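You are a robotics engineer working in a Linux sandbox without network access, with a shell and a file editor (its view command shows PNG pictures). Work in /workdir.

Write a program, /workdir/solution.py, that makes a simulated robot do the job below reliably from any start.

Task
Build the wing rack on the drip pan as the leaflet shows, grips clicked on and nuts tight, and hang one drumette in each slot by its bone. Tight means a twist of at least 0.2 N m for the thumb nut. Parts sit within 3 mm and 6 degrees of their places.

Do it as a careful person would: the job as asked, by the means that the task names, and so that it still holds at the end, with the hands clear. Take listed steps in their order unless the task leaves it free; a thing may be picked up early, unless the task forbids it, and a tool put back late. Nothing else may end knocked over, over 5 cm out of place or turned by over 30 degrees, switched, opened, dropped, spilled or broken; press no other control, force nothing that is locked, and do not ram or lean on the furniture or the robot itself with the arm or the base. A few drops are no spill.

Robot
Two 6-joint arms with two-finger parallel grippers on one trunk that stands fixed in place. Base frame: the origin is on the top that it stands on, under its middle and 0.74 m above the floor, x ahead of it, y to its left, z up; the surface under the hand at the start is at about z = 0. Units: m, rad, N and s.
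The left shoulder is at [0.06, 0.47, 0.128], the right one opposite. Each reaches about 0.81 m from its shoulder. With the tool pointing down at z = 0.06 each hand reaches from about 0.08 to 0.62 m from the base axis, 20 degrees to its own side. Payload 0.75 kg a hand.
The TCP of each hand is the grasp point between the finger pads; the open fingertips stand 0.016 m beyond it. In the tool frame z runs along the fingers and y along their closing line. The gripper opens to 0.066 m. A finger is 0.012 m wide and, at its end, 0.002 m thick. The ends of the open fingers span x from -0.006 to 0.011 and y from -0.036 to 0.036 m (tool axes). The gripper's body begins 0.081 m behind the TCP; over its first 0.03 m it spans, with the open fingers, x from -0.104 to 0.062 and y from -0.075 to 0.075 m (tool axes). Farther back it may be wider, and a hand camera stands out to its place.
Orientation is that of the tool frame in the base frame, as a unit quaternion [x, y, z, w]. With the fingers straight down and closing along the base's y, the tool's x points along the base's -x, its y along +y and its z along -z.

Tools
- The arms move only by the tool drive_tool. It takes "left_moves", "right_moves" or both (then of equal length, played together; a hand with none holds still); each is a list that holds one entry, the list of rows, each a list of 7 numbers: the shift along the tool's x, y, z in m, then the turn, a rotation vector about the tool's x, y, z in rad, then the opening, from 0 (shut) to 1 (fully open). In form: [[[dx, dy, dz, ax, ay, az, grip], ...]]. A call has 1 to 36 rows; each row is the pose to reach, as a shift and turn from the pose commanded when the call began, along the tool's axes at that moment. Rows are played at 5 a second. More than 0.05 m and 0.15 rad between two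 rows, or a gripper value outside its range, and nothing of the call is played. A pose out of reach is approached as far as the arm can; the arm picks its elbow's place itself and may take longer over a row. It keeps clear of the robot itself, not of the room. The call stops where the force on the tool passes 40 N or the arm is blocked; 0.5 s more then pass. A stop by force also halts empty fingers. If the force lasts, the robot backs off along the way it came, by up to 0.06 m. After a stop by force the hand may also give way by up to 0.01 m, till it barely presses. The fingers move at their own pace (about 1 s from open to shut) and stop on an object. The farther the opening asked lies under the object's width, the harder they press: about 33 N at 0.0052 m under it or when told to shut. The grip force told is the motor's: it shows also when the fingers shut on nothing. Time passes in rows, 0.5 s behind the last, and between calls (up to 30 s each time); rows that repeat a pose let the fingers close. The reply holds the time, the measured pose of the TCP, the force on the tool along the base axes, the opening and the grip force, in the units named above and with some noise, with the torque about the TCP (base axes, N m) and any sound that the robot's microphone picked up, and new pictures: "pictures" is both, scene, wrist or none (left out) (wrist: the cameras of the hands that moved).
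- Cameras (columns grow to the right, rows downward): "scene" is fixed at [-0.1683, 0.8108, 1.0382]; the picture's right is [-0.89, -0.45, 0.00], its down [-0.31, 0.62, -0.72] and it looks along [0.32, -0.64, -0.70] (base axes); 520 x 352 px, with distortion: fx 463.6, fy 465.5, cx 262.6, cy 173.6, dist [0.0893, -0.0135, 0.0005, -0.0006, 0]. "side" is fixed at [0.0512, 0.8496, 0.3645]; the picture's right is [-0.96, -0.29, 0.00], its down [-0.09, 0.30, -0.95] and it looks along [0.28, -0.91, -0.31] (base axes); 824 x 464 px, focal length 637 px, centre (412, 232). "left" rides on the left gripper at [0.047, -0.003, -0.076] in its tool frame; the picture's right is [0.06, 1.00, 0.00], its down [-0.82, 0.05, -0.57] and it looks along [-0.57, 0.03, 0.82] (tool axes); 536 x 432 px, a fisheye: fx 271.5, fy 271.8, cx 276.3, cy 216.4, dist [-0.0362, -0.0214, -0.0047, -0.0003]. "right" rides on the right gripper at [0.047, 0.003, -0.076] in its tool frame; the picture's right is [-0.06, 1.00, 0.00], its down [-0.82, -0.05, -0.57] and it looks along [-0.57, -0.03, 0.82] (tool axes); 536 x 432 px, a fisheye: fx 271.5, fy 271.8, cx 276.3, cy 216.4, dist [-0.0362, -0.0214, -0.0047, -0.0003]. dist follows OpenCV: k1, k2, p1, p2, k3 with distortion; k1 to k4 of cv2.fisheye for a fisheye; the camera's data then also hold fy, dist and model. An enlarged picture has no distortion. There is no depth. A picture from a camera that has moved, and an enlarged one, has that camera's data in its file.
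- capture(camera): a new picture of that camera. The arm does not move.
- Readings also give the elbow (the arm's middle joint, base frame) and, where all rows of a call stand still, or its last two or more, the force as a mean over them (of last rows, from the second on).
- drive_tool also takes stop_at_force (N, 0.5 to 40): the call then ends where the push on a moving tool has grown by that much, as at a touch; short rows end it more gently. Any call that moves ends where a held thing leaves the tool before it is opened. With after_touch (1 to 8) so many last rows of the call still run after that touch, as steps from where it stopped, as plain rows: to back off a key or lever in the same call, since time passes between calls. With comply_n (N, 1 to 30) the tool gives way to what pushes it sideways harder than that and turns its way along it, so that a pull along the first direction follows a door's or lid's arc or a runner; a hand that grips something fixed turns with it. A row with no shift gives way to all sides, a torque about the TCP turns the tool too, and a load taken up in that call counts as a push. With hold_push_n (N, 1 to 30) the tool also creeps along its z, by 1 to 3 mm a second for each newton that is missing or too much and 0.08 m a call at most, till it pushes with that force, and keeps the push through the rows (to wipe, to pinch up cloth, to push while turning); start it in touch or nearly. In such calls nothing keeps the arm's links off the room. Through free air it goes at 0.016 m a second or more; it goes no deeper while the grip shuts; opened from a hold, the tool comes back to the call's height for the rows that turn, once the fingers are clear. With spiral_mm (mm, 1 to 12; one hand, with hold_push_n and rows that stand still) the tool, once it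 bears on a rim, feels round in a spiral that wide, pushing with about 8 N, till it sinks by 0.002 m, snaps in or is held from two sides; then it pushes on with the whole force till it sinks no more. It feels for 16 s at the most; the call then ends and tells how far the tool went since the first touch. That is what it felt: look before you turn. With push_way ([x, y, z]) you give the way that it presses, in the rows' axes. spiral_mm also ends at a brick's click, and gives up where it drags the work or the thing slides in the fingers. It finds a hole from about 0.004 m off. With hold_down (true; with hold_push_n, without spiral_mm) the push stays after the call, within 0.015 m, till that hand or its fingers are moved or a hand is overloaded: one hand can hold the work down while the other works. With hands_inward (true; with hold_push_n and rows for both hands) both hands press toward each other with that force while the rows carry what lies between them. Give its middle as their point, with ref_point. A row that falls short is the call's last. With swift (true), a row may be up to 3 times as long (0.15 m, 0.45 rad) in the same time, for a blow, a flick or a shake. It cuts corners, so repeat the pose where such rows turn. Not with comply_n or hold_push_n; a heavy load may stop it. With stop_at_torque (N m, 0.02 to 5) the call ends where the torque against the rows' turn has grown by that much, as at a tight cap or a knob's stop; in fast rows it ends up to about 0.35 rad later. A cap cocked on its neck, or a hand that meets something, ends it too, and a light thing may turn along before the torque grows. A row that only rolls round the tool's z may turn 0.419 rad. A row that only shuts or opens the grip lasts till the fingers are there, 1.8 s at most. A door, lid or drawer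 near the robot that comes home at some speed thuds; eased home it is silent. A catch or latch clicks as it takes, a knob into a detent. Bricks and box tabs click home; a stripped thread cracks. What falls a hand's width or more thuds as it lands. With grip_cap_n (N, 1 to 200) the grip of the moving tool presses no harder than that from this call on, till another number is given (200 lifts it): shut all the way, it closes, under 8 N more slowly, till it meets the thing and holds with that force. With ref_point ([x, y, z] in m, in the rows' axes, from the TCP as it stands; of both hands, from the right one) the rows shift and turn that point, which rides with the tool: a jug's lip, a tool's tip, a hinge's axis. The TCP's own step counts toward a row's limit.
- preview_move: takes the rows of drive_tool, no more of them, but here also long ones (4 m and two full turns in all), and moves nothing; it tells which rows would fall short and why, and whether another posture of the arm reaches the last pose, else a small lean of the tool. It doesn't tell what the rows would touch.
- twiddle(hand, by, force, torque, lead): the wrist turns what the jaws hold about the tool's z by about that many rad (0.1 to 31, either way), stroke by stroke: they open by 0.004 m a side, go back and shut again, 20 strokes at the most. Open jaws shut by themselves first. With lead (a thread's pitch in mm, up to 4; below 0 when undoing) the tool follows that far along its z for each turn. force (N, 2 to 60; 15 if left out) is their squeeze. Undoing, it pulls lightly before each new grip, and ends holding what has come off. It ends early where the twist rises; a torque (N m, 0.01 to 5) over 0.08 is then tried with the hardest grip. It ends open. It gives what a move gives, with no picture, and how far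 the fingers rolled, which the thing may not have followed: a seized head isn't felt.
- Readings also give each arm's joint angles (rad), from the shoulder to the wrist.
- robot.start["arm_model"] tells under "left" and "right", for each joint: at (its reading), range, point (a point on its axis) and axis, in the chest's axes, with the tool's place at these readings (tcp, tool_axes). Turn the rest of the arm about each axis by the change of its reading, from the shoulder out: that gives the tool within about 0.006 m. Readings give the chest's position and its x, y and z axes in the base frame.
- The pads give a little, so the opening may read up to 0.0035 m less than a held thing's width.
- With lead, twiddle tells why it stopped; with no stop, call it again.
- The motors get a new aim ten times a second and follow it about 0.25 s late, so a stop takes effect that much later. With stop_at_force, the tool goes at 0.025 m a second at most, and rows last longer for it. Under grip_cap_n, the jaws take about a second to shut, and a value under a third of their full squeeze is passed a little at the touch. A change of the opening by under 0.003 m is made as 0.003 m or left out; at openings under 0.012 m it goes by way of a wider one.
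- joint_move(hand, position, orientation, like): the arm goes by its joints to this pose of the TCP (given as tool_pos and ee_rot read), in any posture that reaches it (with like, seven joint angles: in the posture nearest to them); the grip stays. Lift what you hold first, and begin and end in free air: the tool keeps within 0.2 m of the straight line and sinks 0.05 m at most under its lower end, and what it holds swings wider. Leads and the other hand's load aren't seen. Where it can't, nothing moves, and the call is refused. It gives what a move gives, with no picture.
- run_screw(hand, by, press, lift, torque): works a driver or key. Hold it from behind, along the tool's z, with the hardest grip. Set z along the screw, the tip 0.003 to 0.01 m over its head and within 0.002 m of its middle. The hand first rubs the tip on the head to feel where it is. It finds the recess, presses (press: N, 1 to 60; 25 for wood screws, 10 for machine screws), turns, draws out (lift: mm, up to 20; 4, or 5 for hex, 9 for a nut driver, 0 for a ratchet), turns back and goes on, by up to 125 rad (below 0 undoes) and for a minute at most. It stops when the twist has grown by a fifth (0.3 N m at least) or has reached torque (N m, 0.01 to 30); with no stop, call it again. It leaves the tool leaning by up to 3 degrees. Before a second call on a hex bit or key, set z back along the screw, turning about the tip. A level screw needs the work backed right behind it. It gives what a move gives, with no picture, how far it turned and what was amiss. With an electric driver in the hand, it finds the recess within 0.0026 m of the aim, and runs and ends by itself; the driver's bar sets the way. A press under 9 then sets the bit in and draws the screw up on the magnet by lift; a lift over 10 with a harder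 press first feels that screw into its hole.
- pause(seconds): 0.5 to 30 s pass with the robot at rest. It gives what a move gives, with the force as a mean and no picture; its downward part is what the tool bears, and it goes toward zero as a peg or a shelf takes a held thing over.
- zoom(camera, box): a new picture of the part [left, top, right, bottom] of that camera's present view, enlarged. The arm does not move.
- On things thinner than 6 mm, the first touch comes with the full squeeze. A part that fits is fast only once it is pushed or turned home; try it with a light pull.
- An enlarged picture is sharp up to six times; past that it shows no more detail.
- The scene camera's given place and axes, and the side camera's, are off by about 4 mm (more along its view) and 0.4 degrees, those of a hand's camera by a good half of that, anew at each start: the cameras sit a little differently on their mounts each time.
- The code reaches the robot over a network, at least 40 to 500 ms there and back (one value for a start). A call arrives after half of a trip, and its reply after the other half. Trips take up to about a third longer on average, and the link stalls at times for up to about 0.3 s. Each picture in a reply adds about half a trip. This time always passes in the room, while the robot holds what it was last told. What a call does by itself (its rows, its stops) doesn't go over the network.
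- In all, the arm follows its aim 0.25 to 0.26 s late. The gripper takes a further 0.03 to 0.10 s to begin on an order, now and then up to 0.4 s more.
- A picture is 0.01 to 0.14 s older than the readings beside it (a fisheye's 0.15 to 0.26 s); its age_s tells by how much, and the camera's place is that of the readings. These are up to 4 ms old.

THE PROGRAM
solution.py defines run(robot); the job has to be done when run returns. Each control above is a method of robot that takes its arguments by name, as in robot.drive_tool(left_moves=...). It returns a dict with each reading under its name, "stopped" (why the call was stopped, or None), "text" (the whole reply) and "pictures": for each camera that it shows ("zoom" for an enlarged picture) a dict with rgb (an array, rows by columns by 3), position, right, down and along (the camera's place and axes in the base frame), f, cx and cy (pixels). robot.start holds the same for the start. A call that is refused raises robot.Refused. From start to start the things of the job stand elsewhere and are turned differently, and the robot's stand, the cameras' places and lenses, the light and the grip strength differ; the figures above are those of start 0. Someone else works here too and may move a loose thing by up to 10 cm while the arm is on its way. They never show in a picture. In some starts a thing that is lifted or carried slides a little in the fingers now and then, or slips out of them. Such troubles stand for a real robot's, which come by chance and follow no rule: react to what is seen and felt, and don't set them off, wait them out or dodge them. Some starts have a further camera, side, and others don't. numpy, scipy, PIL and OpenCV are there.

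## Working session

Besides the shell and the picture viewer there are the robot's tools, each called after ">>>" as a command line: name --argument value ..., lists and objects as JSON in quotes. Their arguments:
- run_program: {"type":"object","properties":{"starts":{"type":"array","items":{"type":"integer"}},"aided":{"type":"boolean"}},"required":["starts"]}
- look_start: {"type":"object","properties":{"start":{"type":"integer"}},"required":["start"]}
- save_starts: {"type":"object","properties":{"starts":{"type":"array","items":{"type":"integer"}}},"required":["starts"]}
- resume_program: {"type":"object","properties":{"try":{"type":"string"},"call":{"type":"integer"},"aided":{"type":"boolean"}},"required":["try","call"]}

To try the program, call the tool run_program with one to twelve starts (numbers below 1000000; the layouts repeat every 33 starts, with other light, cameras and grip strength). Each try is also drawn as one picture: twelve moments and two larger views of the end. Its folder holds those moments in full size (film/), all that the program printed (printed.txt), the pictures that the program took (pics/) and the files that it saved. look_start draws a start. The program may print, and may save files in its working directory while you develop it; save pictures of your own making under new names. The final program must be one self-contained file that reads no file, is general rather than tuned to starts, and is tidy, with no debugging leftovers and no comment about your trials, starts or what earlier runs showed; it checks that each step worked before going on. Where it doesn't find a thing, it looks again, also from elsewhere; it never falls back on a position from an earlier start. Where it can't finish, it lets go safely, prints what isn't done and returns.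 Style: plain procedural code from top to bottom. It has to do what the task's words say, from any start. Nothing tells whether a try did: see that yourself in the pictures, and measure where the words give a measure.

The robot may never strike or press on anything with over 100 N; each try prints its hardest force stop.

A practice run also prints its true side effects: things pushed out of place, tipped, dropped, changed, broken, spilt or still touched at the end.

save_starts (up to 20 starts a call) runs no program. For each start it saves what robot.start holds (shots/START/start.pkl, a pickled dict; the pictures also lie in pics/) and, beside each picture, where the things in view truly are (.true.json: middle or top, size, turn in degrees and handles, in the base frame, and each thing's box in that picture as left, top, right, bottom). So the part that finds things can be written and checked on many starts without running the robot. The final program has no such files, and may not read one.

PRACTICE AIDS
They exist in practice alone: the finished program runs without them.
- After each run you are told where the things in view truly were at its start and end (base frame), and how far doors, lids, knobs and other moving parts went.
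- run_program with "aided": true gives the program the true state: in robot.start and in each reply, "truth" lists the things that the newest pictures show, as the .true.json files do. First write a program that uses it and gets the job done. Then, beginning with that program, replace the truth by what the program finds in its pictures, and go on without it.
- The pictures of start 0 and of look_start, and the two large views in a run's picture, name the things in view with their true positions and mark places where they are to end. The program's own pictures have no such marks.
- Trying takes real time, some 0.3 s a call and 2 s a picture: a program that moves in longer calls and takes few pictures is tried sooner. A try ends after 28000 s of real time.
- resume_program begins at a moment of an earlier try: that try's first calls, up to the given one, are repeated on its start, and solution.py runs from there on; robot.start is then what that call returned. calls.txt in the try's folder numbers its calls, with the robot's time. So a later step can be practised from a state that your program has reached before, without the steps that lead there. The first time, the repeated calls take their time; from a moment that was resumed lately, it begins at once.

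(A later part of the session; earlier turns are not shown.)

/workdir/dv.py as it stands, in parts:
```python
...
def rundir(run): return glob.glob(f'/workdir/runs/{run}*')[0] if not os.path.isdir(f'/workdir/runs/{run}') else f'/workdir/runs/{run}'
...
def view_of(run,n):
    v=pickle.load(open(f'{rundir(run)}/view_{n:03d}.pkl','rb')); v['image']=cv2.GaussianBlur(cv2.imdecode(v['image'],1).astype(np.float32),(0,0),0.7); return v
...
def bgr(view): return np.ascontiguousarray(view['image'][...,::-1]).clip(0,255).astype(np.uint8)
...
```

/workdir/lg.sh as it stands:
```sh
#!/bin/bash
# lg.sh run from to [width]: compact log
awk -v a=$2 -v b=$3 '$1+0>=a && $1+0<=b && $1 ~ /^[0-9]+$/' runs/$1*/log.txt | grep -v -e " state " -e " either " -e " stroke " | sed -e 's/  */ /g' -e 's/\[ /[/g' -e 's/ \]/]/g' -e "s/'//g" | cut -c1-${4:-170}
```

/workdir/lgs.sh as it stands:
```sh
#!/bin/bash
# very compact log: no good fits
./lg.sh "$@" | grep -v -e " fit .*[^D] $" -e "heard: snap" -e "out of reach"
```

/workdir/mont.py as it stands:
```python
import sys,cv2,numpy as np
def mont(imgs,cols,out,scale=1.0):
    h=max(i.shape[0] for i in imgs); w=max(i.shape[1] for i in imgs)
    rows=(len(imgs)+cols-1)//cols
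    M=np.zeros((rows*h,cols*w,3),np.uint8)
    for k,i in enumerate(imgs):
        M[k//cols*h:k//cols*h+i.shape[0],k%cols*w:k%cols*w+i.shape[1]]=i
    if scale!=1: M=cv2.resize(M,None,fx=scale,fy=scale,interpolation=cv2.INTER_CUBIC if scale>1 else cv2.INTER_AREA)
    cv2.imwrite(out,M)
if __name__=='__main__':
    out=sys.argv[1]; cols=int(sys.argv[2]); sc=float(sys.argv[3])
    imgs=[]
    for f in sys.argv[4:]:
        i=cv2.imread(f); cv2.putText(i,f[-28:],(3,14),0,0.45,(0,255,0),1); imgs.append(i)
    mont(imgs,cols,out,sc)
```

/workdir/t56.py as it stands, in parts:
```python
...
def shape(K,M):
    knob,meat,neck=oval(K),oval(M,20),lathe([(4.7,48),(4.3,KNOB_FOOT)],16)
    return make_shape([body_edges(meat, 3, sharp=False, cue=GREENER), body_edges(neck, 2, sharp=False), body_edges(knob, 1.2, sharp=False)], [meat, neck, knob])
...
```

```bash
cd /workdir && grep -h " end real" runs/032*/log.txt runs/027*/log.txt runs/028*/log.txt runs/029*/log.txt runs/030*/log.txt; ls runs | tail -40 | tr '\n' ' '; du -sh runs; df -h /workdir | tail -1; ./lgs.sh 031_start36 62 260 150
```

```text
  86  165.6 end real 468.58 cpu 45.38
  86  190.3 end real 457.72 cpu 41.45
  86  187.6 end real 454.93 cpu 42.74
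  86  174.7 end real 496.11 cpu 46.77
  86  173.8 end real 478.14 cpu 46.12
  86  179.5 end real 482.01 cpu 46.68
  86  164.6 end real 449.30 cpu 44.83
  86  166.5 end real 472.20 cpu 45.40
  86  171.5 end real 476.80 cpu 46.71
  86  172.9 end real 454.73 cpu 45.44
 624 1048.8 end real 735.24 cpu 15.72
 631 1050.5 end real 117.74 cpu 16.75
 616 1024.3 end real 79.40 cpu 1.92
 739 1215.4 end real 367.30 cpu 15.44
017_start0 018_start0 019_start0 020_start0 021_start0 022_start0 023_start0 024_start0 025_start0 026_start0 027_start0 028_start0 029_start0 030_start0 031_start34 031_start35 031_start36 031_start37 031_start38 031_start39 032_start66 032_start67 032_start68 032_start69 032_start70 032_start71 032_start72 032_start73 032_start74 032_start75 032_start76 032_start77 033_start101 033_start79 033_start82 033_start83 033_start84 033_start90 033_start92 off0 2.6G	runs
/dev/vda        252G  4.3G   77G   6% /
 62 104.6 leaflet missing 0 [(array([496.9, 76.9, -0.3]), 1)]
 62 104.6 grip missing 0 [(array([302.5, -192.5, 6.4]), 137), (array([285.1, -106.6, 6.9]), 1)]
 62 104.6 drumette missing 0 [(array([219.5, -258.6, 4.9]), 3), (array([205.1, 405.3, 4.3]), -7), (array([217.3, 465.6, 4.4]), -6), (array([219.5, -32
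 62 104.6 plate missing 0 [(array([322.4, 255.1, 18.9]), 0)]
 62 104.6 post missing 0 [(array([361.4, -134.5, 8.5]), -3), (array([450. , -134.7, 8.1]), -2)]
 62 104.6 nut missing 0 [(array([549.4, -211.4, -1.7]), 0), (array([406.2, -98. , 6.9]), 0)]
 62 104.6 cup missing 0 [(array([-1. , -153.6, 0.6]), 0)]
 62 104.6 STEP grip 1
 62 104.6 plan grip right cost 2.92 {pitch: 0, offset: 0, opening: 0.034} to [0. -98. 15.6] from [285.7 -106.5 6.7]
 71 149.9 take grip miss [-0.6 -0.3 -0.3] width 16.40 force 32.80 moved [1.1 1. 0.4]
 86 171.9 first [1.6 1.9 9.4]
 87 173.1 enter grip miss [0.9 -0.4 -0.5] off [1.2 1.8 8.9] depth 10.90 turn [0.4 -0.4 -0.2]
 92 179.2 first [0.3 1.4 8.6]
 93 180.4 enter grip miss [-0. 0. -1.3] off [-0.1 -0. 3.5] depth 10.90 turn [-0.1 -0.1 -0.2]
 95 183.2 home grip off [-0.4 0.3 0.4] [1.7, 1.4, 28.3]
 101 189.9 seated grip [0.5 -0.1 0.] lean [-0.8 -0.5 0.]
 101 189.9 STEP grip 2
 101 189.9 plan grip right cost 7.10 {pitch: -30, offset: 0, opening: 0.034} to [-75. -42. 4.] from [302.9 -192.4 6.1]
 108 209.6 take grip miss [-0.3 0.2 -0.3] width 16.60 force 33.00 moved [0.4 -0.6 -0.4]
 118 227.0 plan grip left cost 1.27 {pitch: 0, offset: 0, opening: 0.034} to [0. 98. 15.6] from [213.6 20.4 2.2]
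 125 241.7 take grip miss [-0.1 -0.2 0.6] width 16.40 force 32.70 moved [0.2 0.8 -1.4]
 132 253.1 enter grip miss [-0.3 -0.1 0.3] off [-0.6 0.3 4.8] depth 10.90 turn [-0. 0.1 0.6]
 134 256.1 home grip off [-0.1 -0.4 -0.5] [2.3, -2.3, 27.4]
 140 262.4 seated grip [-0.9 0.3 1.6] lean [1.3 1.9 0.7]
 140 262.4 STEP steam cup
 140 262.4 plan cup right cost 0.69 {pitch: 10, offset: 0, opening: 0.062} to [0. 0. 4.] from [-1.1 -153.7 0.7]
 146 276.6 take cup miss [0.4 -0.2 -0.2] width 43.30 force 33.00 moved [-0.6 0.6 -0.2]
 156 295.6 first [-0.4 1. 7.3]
 157 296.7 enter cup miss [0.2 0.3 0.2] off [-0.4 0. 1.8] depth 8.30 turn [0.3 0.4 -0.4]
 158 297.5 home cup off [-0.6 -0.2 0.8] [0.2, 1.3, 4.7]
 164 302.9 seated cup [-0.5 -1.2 0.8] lean [0.2 -0.1 -0.]
 164 302.9 STEP room to work
 164 302.9 working place [245. 58.3 0.] -1.03 14.44 from [290.6 58.3 -0.1] -5.03
 170 318.4 take pan miss [0.4 0.2 -1.1] width 55.20 force 32.90 moved [-0.6 0.4 0.1]
 170 318.4 slide [-45. 0. 0.] 4.31
 171 321.0 slide [-14.7 -3.4 0.] -1.23
 172 322.6 slide [-1.3 -1.1 0.] -1.22
 177 329.4 STEP post 1
 177 329.4 plan post right cost 0.56 {pitch: 10, offset: 0, opening: 0.034} to [-136. 0. 4.] from [361.2 -134.6 8.5]
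 184 342.8 take post miss [-0.4 -0.1 -1.] width 15.10 force 32.30 moved [-0.6 0.7 0.6]
 194 358.8 enter post miss [0.2 -0.6 -1.2] off [-0.2 0.9 29.7] depth 34.00 turn [0.2 0.1 0.1]
 196 362.2 home post off [-0.3 1.2 1.] [-1.0, 2.8, 16.1]
 202 368.7 seated post [-0. 0.9 -1.2] lean [0.4 0. 1.1]
 202 368.7 STEP post 2
 202 368.7 plan post right cost 1.12 {pitch: 30, offset: 0, opening: 0.034} to [136. 0. 4.] from [449.9 -134.9 8.1]
 211 382.1 take post miss [0.7 -0.2 1.1] width 14.90 force 33.30 moved [-0.5 0.6 -1.4]
 220 396.7 enter post miss [0.5 0.2 1.3] off [0.1 0.7 29.5] depth 34.00 turn [0.3 -0.5 -0.2]
 222 400.1 home post off [2.5 -2.8 2.1] [0.4, 8.0, 13.8]
 228 406.5 seated post [-0.2 0.7 -1.1] lean [0. 0.3 -0.3]
 228 406.5 STEP plate
 228 406.5 plan plate left cost 0.17 {pitch: 0, offset: 0, opening: 0.024} to [0. 0. 110.] from [322.6 254.9 18.7]
 234 418.5 take plate miss [0.3 -0.2 0.6] width 5.70 force 33.00 moved [-0.6 0.1 -1.]
 245 432.1 fit 066_70 plate 0.59 d[0.2 0.5 -0.2] r[-0.2 -0.1 -0.] post 0.63 d[1. 0.6 0.4] r[-0.2 0.1 0.8] post 0.57 d[1.1 0.6 -0.1] r[-0.4 0.4 -1.1] p
 250 439.8 enter plate miss [0.5 0. 2.] off [0.3 -1.3 12.8] depth 18.00 turn [-0.4 -0.3 -0.]
 252 442.1 home plate off [0.4 -0.7 0.8] [0.4, 0.3, 8.8]
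 257 447.4 seated plate [1.5 0.3 0.9] lean [-0.3 0.2 0.2]
 257 447.4 STEP nut 1
 257 447.4 plan nut right cost 1.71 {pitch: 0, offset: 0, opening: 0.042} to [-136. 0. 114.] from [549.1 -211.7 -1.5]
```

```bash
cd /workdir && cat > t60.py <<'E'
from dv import *
out=[]
for r,kind,ks in (('033_start101','nut',(0,1)),('033_start83','nut',(2,3)),('033_start83','grip',(2,3)),('033_start84','grip',(0,1))):
    ns=[int(l.split()[-1]) for l in open(rundir(r)+'/log.txt') if ' close '+kind in l]
    for k in ks:
        I=bgr(view_of(r,ns[k])); s=400/max(I.shape[:2]); I=cv2.resize(I,None,fx=s,fy=s,interpolation=cv2.INTER_AREA)
        out.append((255*(I/255.)**0.5).astype(np.uint8))
mont(out,4,'v/a.png',1.0)
E
python t60.py
```

```text
(no output)
```

View /workdir/v/a.png

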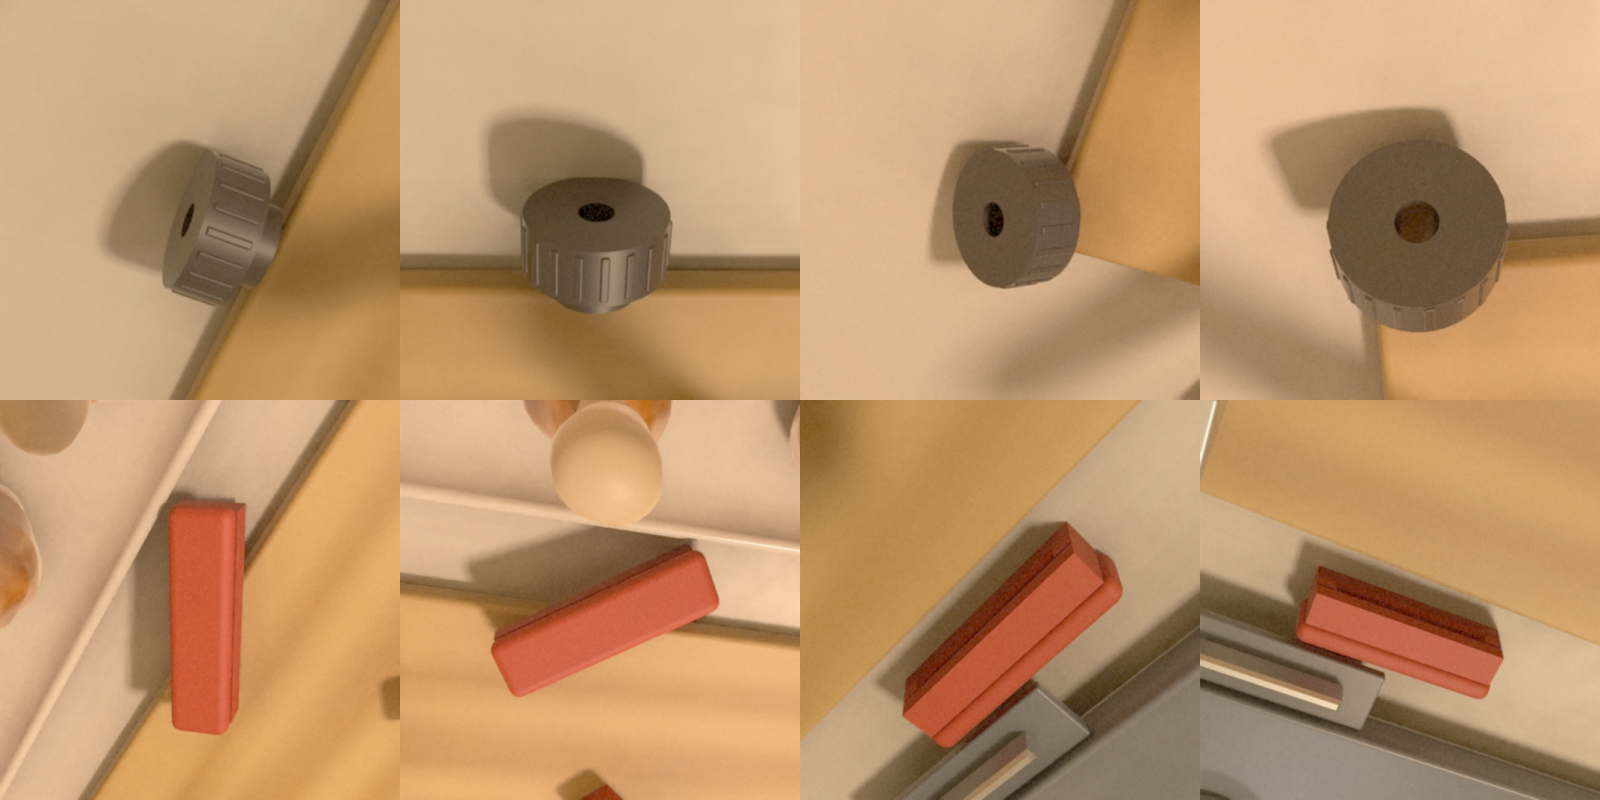

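```bash
cd /workdir && ./lg.sh 031_start34 175 252 190 | grep -v "heard"; grep -h -e "enter" runs/031*/log.txt | sed -e 's/  */ /g' | cut -c1-130
```

```text
 175 379.5 enter post miss [0.5 -0.7 -0.3] off [1.1 0.5 29.] depth 34.00 turn [0.5 -0.1 -0.1]
 177 383.6 home post off [-1.1 0.1 -0.9] [3.1, 1.8, 18.0]
 183 391.5 fit 050_64 post 0.57 d[1.6 0.5 -0.4] r[0. -0.8 0.1] pan 0.65 d[0. 0.3 -0.] r[0. -0. 0.1] 
 183 391.5 seated post [1.6 0.3 -0.3] lean [0. -0.8 0.]
 183 391.5 STEP post 2
 183 391.5 plan post right cost 0.12 {pitch: 10, offset: 0, opening: 0.034} to [136. 0. 4.] from [358.6 -228.5 9.]
 185 396.4 fit 051_65 post 0.54 d[0.8 -0.1 0.2] r[0.1 -0.4 0.3] 
 196 414.4 take post miss [-0.1 -0.5 1.2] width 15.20 force 27.20 moved [1.1 1.5 -0.8]
 200 422.8 fit 053_66 post 0.64 d[1. -0.5 0.5] r[0.8 0.7 -0.1] pan 0.67 d[-0.2 0.2 0.] r[-0. -0. 0.1] 
 210 439.4 first [0.7 1.3 33.9]
 211 440.9 enter post miss [-1. 0.7 0.6] off [0.9 1.5 33.9] depth 34.00 turn [0.7 -0.4 -0.1]
 222 457.0 first [0.9 1.4 34.]
 223 458.6 enter post miss [0.2 -0.8 -0.9] off [0.9 1.8 33.9] depth 34.00 turn [0.9 -0.4 0.3]
 228 463.9 fit 055_67 post 0.55 d[3.6 1.7 3.1] r[-1.1 1.3 1.1] pan 0.66 d[-0.1 0.1 0.] r[-0. -0. 0.] 
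 235 476.1 enter post miss [0.3 0.5 -0.2] off [1.5 0.7 30.2] depth 34.00 turn [0.5 -0.4 -0.1]
 237 480.2 home post off [2. 13.8 26.] [-2.6, 3.2, 30.5]
 242 487.1 fit 057_68 post 0.31 d[0.3 0.1 -0.6] r[-0.1 0.1 -0.3] pan 0.58 d[0.2 -0.1 -0.] r[-0. -0. 0.] 
 245 494.1 enter post miss [0.2 0.2 1.3] off [0.3 -0.2 27.4] depth 34.00 turn [0.1 -0. 0.1]
 247 498.3 home post off [1.4 14.7 23.3] [1.4, 8.9, 28.3]
 252 505.1 fit 059_69 post 0.26 d[0. 0. 0.] r[0. 0. 0.] pan 0.43 d[0. 0. 0.] r[0. 0. 0.] REJECTED
 252 505.1 Traceback (most recent call last):
 252 505.1 end real 719.37 cpu 55.88
 76 188.7 enter grip miss [-0.4 0.4 -0.3] off [ 0.4 -0.2 6.9] depth 10.90 turn [ 0.2 -0.2 -0.1]
 104 247.7 enter grip miss [-0.7 -0.4 0.5] off [-2.9 -0.8 -1.3] depth 10.90 turn [ 0.1 1.2 -0.5]
 133 302.9 enter cup miss [0.5 0.2 1.6] off [-1.2 0.7 0.3] depth 8.30 turn [0.2 0.2 0.1]
 175 379.5 enter post miss [ 0.5 -0.7 -0.3] off [ 1.1 0.5 29. ] depth 34.00 turn [ 0.5 -0.1 -0.1]
 211 440.9 enter post miss [-1. 0.7 0.6] off [ 0.9 1.5 33.9] depth 34.00 turn [ 0.7 -0.4 -0.1]
 223 458.6 enter post miss [ 0.2 -0.8 -0.9] off [ 0.9 1.8 33.9] depth 34.00 turn [ 0.9 -0.4 0.3]
 235 476.1 enter post miss [ 0.3 0.5 -0.2] off [ 1.5 0.7 30.2] depth 34.00 turn [ 0.5 -0.4 -0.1]
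 245 494.1 enter post miss [0.2 0.2 1.3] off [ 0.3 -0.2 27.4] depth 34.00 turn [ 0.1 -0. 0.1]
 97 206.2 enter grip miss [ 0. -0.2 0. ] off [-0.5 0.8 7.8] depth 10.90 turn [ 0.5 0.2 -0.3]
 87 173.1 enter grip miss [ 0.9 -0.4 -0.5] off [1.2 1.8 8.9] depth 10.90 turn [ 0.4 -0.4 -0.2]
 93 180.4 enter grip miss [-0. 0. -1.3] off [-0.1 -0. 3.5] depth 10.90 turn [-0.1 -0.1 -0.2]
 132 253.1 enter grip miss [-0.3 -0.1 0.3] off [-0.6 0.3 4.8] depth 10.90 turn [-0. 0.1 0.6]
 157 296.7 enter cup miss [0.2 0.3 0.2] off [-0.4 0. 1.8] depth 8.30 turn [ 0.3 0.4 -0.4]
 194 358.8 enter post miss [ 0.2 -0.6 -1.2] off [-0.2 0.9 29.7] depth 34.00 turn [0.2 0.1 0.1]
 220 396.7 enter post miss [0.5 0.2 1.3] off [ 0.1 0.7 29.5] depth 34.00 turn [ 0.3 -0.5 -0.2]
 250 439.8 enter plate miss [0.5 0. 2. ] off [ 0.3 -1.3 12.8] depth 18.00 turn [-0.4 -0.3 -0. ]
 279 485.1 enter nut miss [ 0.1 -1.3 -0.8] off [-0.7 0.5 0.1] depth 8.00 turn [ 0. 0. -0.2]
 398 697.2 enter nut miss [ 0.4 -0.1 -0.1] off [-1.8 0.8 3.9] depth 8.00 turn [0.1 0.4 0.4]
 80 168.7 enter grip miss [-0.3 -0. 0.4] off [1.9 1.1 7.7] depth 10.90 turn [ 0.3 -0.5 0.2]
 107 215.6 enter grip miss [ 0.3 -0.2 -0.3] off [ 0.6 -0.8 9.9] depth 10.90 turn [-0.5 -0.3 0. ]
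 114 224.1 enter grip miss [ 0.3 -0.4 -1.9] off [-0.3 0.9 9.5] depth 10.90 turn [ 0.2 -0.4 -0.5]
 123 234.5 enter grip miss [-0.2 -0.4 0.2] off [ 0.8 -0.3 11.3] depth 10.90 turn [-0.5 -0.4 -0.1]
 127 240.0 enter grip miss [ 0.5 -0.3 0.3] off [ 0.6 -0. 10.6] depth 10.90 turn [-0.3 -0.3 -0.1]
 136 250.4 enter grip miss [ 0.4 -0.1 0.1] off [ 0.4 -0.9 10.9] depth 10.90 turn [-0.3 -0.6 -0.7]
 142 257.9 enter grip miss [ 0.2 -0.3 -0.4] off [ 0.8 -0.5 11. ] depth 10.90 turn [-0.4 -0.5 -0.3]
 158 275.5 enter grip miss [-0.9 0.5 1.4] off [ 1.6 -0.8 11.1] depth 10.90 turn [-0.2 -0.9 -0.6]
 166 285.1 enter grip miss [ 0.5 -0.1 -1.2] off [ 0.4 -0.5 11.3] depth 10.90 turn [-0.1 -0.7 -0.5]
 79 174.4 enter grip miss [0.1 0.5 1. ] off [0.5 0.5 6. ] depth 10.90 turn [ 0.5 -0.2 -0.4]
 122 251.0 enter grip miss [-0. -0.6 0.9] off [0.5 0.4 4.7] depth 10.90 turn [ 0. -0. -0.]
 143 285.7 enter cup miss [0.5 0.3 1.4] off [-0. -1. 4.8] depth 8.30 turn [-0.2 -0.2 0.1]
 179 345.9 enter post miss [0.2 0.4 0.6] off [ 0.1 2.1 29.4] depth 34.00 turn [ 0.6 -0.2 0.3]
 205 386.8 enter post miss [ 0.4 0.3 -0.1] off [ 0.1 -2.4 25.4] depth 34.00 turn [-0.6 -0.7 0.3]
 223 410.6 enter post miss [-0.6 -0.2 1.2] off [ 1.3 0.4 30.7] depth 34.00 turn [ 0. -0.7 0.4]
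 241 434.4 enter post miss [ 0.9 -0.5 -1.5] off [ 1.5 -0.5 31.2] depth 34.00 turn [-0.1 -0.5 0.3]
 252 447.6 enter post miss [ 0.3 -0.7 -1.8] off [ 0. 0.6 30.5] depth 34.00 turn [ 0.4 -0. -0. ]
 285 496.8 enter plate miss [0.3 0.2 1.2] off [ 0.8 -0.1 14.7] depth 18.00 turn [-0.2 -0.5 0.1]
 315 545.3 enter nut miss [ 0.1 -1.7 7.5] off [-0.2 -4.2 7.8] depth 8.00 turn [-0.7 -0.2 -0.2]
 325 557.5 enter nut miss [-0.2 -0. 1.3] off [-0. 1. 0.6] depth 8.00 turn [ 0. -0.5 -0.2]
 483 834.9 enter nut miss [-0.1 -0. -0.2] off [ 0.4 -0.5 3.9] depth 8.00 turn [-0.1 -0.2 0.3]
 75 163.5 enter grip miss [-0.2 -0.1 -1.3] off [0.6 1.4 7.7] depth 10.90 turn [ 0.1 -0.4 0. ]
 113 235.6 enter grip miss [ 0.2 0.1 -0.8] off [ 0.2 -0.3 4.5] depth 10.90 turn [-0.2 0.1 0.5]
 142 281.5 enter cup miss [-0.2 0.5 0.7] off [ 0.9 -1.4 5.4] depth 8.30 turn [ 0.1 -0.8 0.3]
 154 295.2 enter cup miss [ 0.4 0.6 -0.2] off [ 1. -0.5 -0.1] depth 8.30 turn [ 0.4 -0.4 0.2]
 198 367.0 enter post miss [-0.6 -0. 1. ] off [ 0.2 0.7 28.8] depth 34.00 turn [ 0.2 -0.1 -0.1]
 226 407.2 enter post miss [-0.1 0.2 -2. ] off [ 0.9 -0.2 28.6] depth 34.00 turn [-0.1 -0.1 0. ]
 261 455.9 enter plate miss [0.2 0. 0.1] off [-0.1 0. 12.5] depth 18.00 turn [-0.3 -0.1 0. ]
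 282 491.8 enter nut miss [-0.1 0.5 1.4] off [-0.5 -0.5 1.8] depth 8.00 turn [ 0.1 0.2 -0.1]
 428 750.7 enter nut miss [ 0.1 0.5 -0.1] off [-0.2 -0.4 4.5] depth 8.00 turn [-0.1 -0. 0.1]
```

```bash
cd /workdir && ./lg.sh 031_start38 170 262 170 | grep -v "heard"; python st.py 031_start34 right 200 211 | cut -c1-200; cat st.py
```

```text
 172 331.5 take post miss [-0.1 0.6 1.] width 15.10 force 28.90 moved [-0.7 -1.5 -1.4]
 176 340.4 fit 051_64 post 0.66 d[-1.1 0.4 0.2] r[-0.5 0.3 1.] pan 0.71 d[-0.2 0.2 0.1] r[0. 0.1 0.1] 
 179 345.9 enter post miss [0.2 0.4 0.6] off [0.1 2.1 29.4] depth 34.00 turn [0.6 -0.2 0.3]
 181 349.5 home post off [-0.4 1.3 0.4] [2.3, 5.7, 15.0]
 187 356.2 fit 053_65 post 0.58 d[-0.6 -0.2 -0.7] r[-0.1 0.2 0.2] pan 0.58 d[-0.4 -0.5 0.] r[-0. -0. -0.] 
 187 356.2 seated post [-0.2 0.1 -0.6] lean [-0.1 0.3 0.2]
 187 356.2 STEP post 2
 187 356.2 plan post right cost 1.11 {pitch: 30, offset: 0, opening: 0.034} to [136. 0. 4.] from [337.6 -162.7 7.5]
 189 361.0 fit 054_66 post 0.62 d[0.8 1.3 0.7] r[0.2 -0.2 0.5] 
 193 368.1 take post miss [-0.1 0. 1.1] width 15.10 force 28.50 moved [0.1 -0.5 -1.6]
 197 375.7 fit 056_67 post 0.56 d[0.8 0.5 -0.4] r[-0.6 1.1 0.3] pan 0.68 d[0.7 -0.3 -0.] r[-0. -0. -0.1] 
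 204 385.5 first [1.8 0.8 32.6]
 205 386.8 enter post miss [0.4 0.3 -0.1] off [0.1 -2.4 25.4] depth 34.00 turn [-0.6 -0.7 0.3]
 207 390.3 home post off [1.6 -0.9 4.2] [1.0, 9.2, 15.2]
 212 396.3 fit 058_68 post 0.57 d[-1.7 -0.5 0.8] r[0.4 -1. -0.1] pan 0.66 d[-0.2 -0.7 -0.] r[-0.1 -0. -0.3] 
 222 409.3 first [1.3 0.8 31.5]
 223 410.6 enter post miss [-0.6 -0.2 1.2] off [1.3 0.4 30.7] depth 34.00 turn [0. -0.7 0.4]
 225 414.2 home post off [2.3 -1.7 3.1] [0.8, 8.3, 15.6]
 230 420.2 fit 060_69 post 0.51 d[-1.4 -0.3 0.7] r[0.2 -0.7 -0.1] pan 0.66 d[-0.2 -0.9 -0.] r[-0. 0. -0.3] 
 240 433.1 first [1.6 -0.2 33.1]
 241 434.4 enter post miss [0.9 -0.5 -1.5] off [1.5 -0.5 31.2] depth 34.00 turn [-0.1 -0.5 0.3]
 252 447.6 enter post miss [0.3 -0.7 -1.8] off [0. 0.6 30.5] depth 34.00 turn [0.4 -0. -0.]
 254 451.2 home post off [1.6 -0.4 0.9] [2.0, 9.6, 15.2]
 260 457.9 fit 062_70 post 0.57 d[0.3 0.9 -0.2] r[0.5 0.3 -0.2] pan 0.65 d[0.3 -0.2 -0.] r[-0.1 -0. 0.1] 
 260 457.9 seated post [-0.1 0.9 -0.2] lean [0.6 0.3 -0.3]
 260 457.9 STEP plate
 260 457.9 plan plate left cost 0.16 {pitch: 0, offset: 0, opening: 0.024} to [0. 0. 110.] from [319.7 253.5 20.3]
201 drive 6 err [-2.5 -3.1 -2.5  5.6  1.4 -2.8] bias [0. 0. 0. 0. 0. 0.] way [-1. -1.  1.  1. -1. -1.] miss [0.4 0.  2.6] F [3.1, 4.8, -0.4]
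202 drive 2 err [-1.6  2.  -5.9  1.9  7.9 -2.6] bias [ 0.  -2.4 -2.   0.5  0.2  0. ] way [-1. -1. -1.  1. -1. -1.] miss [ 0.2 -0.6  0.6] F [-0.3, 0.6, -2.6]
203 drive 2 err [-1.3  1.5 -3.3  1.9  5.8 -2.6] bias [ 0.  -2.4 -2.  -0.3  1.6  0. ] way [-1. -1. -1.  1. -1. -1.] miss [-0.  -0.6  0.1] F [0.0, 0.7, -0.9]
204 drive 2 err [-0.6  1.7  0.3 -0.3  3.9  0.9] bias [ 0.  -2.4 -2.  -0.7  3.2  0. ] way [-1. -1. -1.  1. -1. -1.] miss [-0.2 -0.9 -1.2] F [3.1, 3.4, -0.9]
205 drive 2 err [-0.4  3.7 -2.2 -0.2  6.5  1.3] bias [ 0.  -2.4 -2.  -1.5  6.   0. ] way [-1. -1. -1.  1. -1. -1.] miss [-0.3 -0.8 -1.5] F [3.4, 3.1, -0.8]
206 drive 2 err [-0.5  5.6  0.2  1.4 -7.9 -0.1] bias [ 0.  -2.4 -2.  -2.1  9.3  0. ] way [-1. -1. -1.  1. -1. -1.] miss [ 1.   1.2 -2.9] F [2.0, 2.0, -1.9]
207 drive 2 err [-0.3  1.9  3.8 -0.5 -3.7  0.6] bias [ 0.   2.1 -1.9 -1.7  3.9  0. ] way [-1.  1. -1.  1. -1. -1.] miss [ 0.2 -0.2 -2.2] F [-2.2, -2.5, -0.6]
208 drive 2 err [ 0.6 -3.7  5.   3.1 -3.8  2.7] bias [ 0.   3.6  1.2 -2.3  2.2  0. ] way [-1.  1.  1.  1. -1. -1.] miss [-0.9  0.4  0.6] F [0.1, 0.5, 0.5]
209 drive 2 err [ 0.4 -3.2  2.5  3.  -3.7  1.3] bias [0.  3.6 1.2 0.3 2.4 0. ] way [-1.  1.  1.  1. -1. -1.] miss [-0.5  0.6  1.1] F [-0.2, 0.3, 0.8]
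210 drive 5 err [ 0.4  5.7  9.  -1.9 -6.5 -2.5] bias [0.  3.6 1.2 0.3 2.4 0. ] way [-1.  1.  1.  1. -1. -1.] miss [-0.2 -0.6 -6. ] F [1.4, 1.9, 10.7]
211 drive 3 err [ 0.2 12.3 -3.  -1.9  4.9 -0.1] bias [0.  3.6 1.2 0.3 2.4 0. ] way [-1.  1.  1.  1. -1. -1.] miss [-0.  -0.4 -5.9] F [-0.8, 0.8, 11.1]
from dv import *
def show(run,hand,a,b):
    state(run,'end'); off=ARM[hand]['offsets']['value']
    for n,c,ar,r,A in replies(run):
        if a<=n<=b and 'left_tool_pos' in r:
            LINK['reading']=r; q=read_joints(hand); W=A[hand]
            pos,rot,axes,points=forward(hand,q+off); miss=jacobian(axes,points,pos)[:3]@(W['joints']-q)
            print(n,c[:5],len(ar.get(hand+'_moves',[[]])[0]),'err',((W['joints']-q)*1000).round(1),'bias',(W['bias']*1000).round(1),'way',W['way'].round(1),'miss',(miss*1000).round(1),'F',r[hand+'_ft_force'])
if __name__=='__main__': show(sys.argv[1],sys.argv[2],int(sys.argv[3]),int(sys.argv[4]))
```

```bash
cd /workdir && grep -h '\*' runs/031*/log.txt runs/02[5-9]*/log.txt runs/030*/log.txt | sed -e 's/^ *[0-9]* *[0-9.]* *\* //' -e 's/[0-9.]\+/N/g' | cut -c1-330 | sort | uniq -c | sort -rn | head -20; python - <<'E'
import re,glob,collections,numpy as np
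S=collections.defaultdict(list)
for f in glob.glob('/workdir/runs/031*/log.txt')+glob.glob('/workdir/runs/030*/log.txt'):
    started=False
    for l in open(f):
        if 'STEP' in l: started=True
        if started and ' fit ' in l:
            m=re.findall(r'(\w+) (\d\.\d\d) d\[',l)
            for n,s in m: S[(m[0][0],len(m)>1,n)].append(float(s))
for k,v in sorted(S.items()): print(k,len(v),np.sort(v)[:6],np.median(v))
E
```

```text
     27 drive_tool None left hand out of reach, approached as far as the arm can: row N (row N: joint N at its end (N is at the shoulder); short by N m and N rad)
     10 drive_tool None heard: snap
      9     step(*details)
      6 drive_tool None left hand out of reach, approached as far as the arm can: row N (row N: the arm is stretched; short by N m and N rad)
      5 drive_tool stopped in row N (right hand): the torque grew by the amount asked; the commanded pose is now the measured one stopped in row N (right hand): the torque grew by the amount asked; the commanded pose is now the measured one
      2 drive_tool stopped in row N (right hand): the held thing left the tool; the commanded pose is now the measured one stopped in row N (right hand): the held thing left the tool; the commanded pose is now the measured one
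      2 drive_tool None right hand out of reach, approached as far as the arm can: row N (row N: joint N at its end (N is at the shoulder); short by N m and N rad)
      1 twiddle the twist at the wrist rose to the torque asked for fingers rolled: N | strokes: N | stopped: the twist at the wrist rose to the torque asked for
      1 drive_tool stopped in row N (left hand): the torque grew by the amount asked; the commanded pose is now the measured one stopped in row N (left hand): the torque grew by the amount asked; the commanded pose is now the measured one
      1 drive_tool stopped in row N (left hand): the force on the tool passed its limit at N N (the readings are from after the stop); the commanded pose is now the measured one stops so far: N, the hardest at N N | stopped in row N (left hand): the force on the tool passed its limit at N N (the readings are from after the stop); the co
      1     viewsNappend(look_from(hand, target, yaw * side_of(hand) * DEG, N, pitch * DEG))
      1     return play(hand, commands + commands[-N:] * rest, **options)
      1     lower_into(hand, post, place, (SOCKET_TOP - POST_FOOT) * MM, N)
      1     lower_into(hand, grip, place, (RIB_TOP - TAB_TOP) * MM, N)
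('cup', False, 'cup') 4 [0.52 0.63 0.64 0.66] 0.635
('cup', True, 'cup') 8 [0.55 0.56 0.59 0.6  0.63 0.67] 0.615
('cup', True, 'pan') 8 [0.62 0.67 0.67 0.69 0.73 0.74] 0.71
('drumette', False, 'drumette') 8 [0.01 0.08 0.24 0.28 0.35 0.42] 0.315
('drumette', True, 'drumette') 12 [0.34 0.38 0.4  0.42 0.43 0.44] 0.45
('drumette', True, 'plate') 12 [0.53 0.55 0.58 0.6  0.61 0.61] 0.63
('grip', False, 'grip') 17 [0.   0.54 0.64 0.64 0.67 0.68] 0.7
('grip', True, 'grip') 28 [0.51 0.52 0.52 0.54 0.55 0.56] 0.63
('grip', True, 'pan') 28 [0.58 0.61 0.62 0.64 0.65 0.65] 0.7
('nut', False, 'nut') 36 [0.   0.17 0.21 0.22 0.23 0.25] 0.355
('nut', True, 'nut') 32 [0.05 0.06 0.07 0.07 0.12 0.16] 0.61
('nut', True, 'plate') 32 [0.07 0.08 0.13 0.13 0.16 0.16] 0.58
('nut', True, 'post') 6 [0.46 0.47 0.53 0.53 0.62 0.62] 0.53
('pan', False, 'pan') 8 [0.62 0.64 0.65 0.66 0.67 0.68] 0.665
('plate', False, 'plate') 33 [0.1  0.1  0.15 0.16 0.18 0.21] 0.6
('plate', True, 'pan') 3 [0.62 0.65 0.65] 0.65
('plate', True, 'plate') 3 [0.59 0.59 0.6 ] 0.59
('plate', True, 'post') 6 [0.51 0.54 0.57 0.62 0.63 0.67] 0.595
('post', False, 'post') 8 [0.49 0.54 0.54 0.54 0.56 0.57] 0.55
('post', True, 'pan') 20 [0.43 0.58 0.58 0.61 0.62 0.65] 0.66
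('post', True, 'post') 20 [0.26 0.31 0.51 0.55 0.56 0.56] 0.57
```

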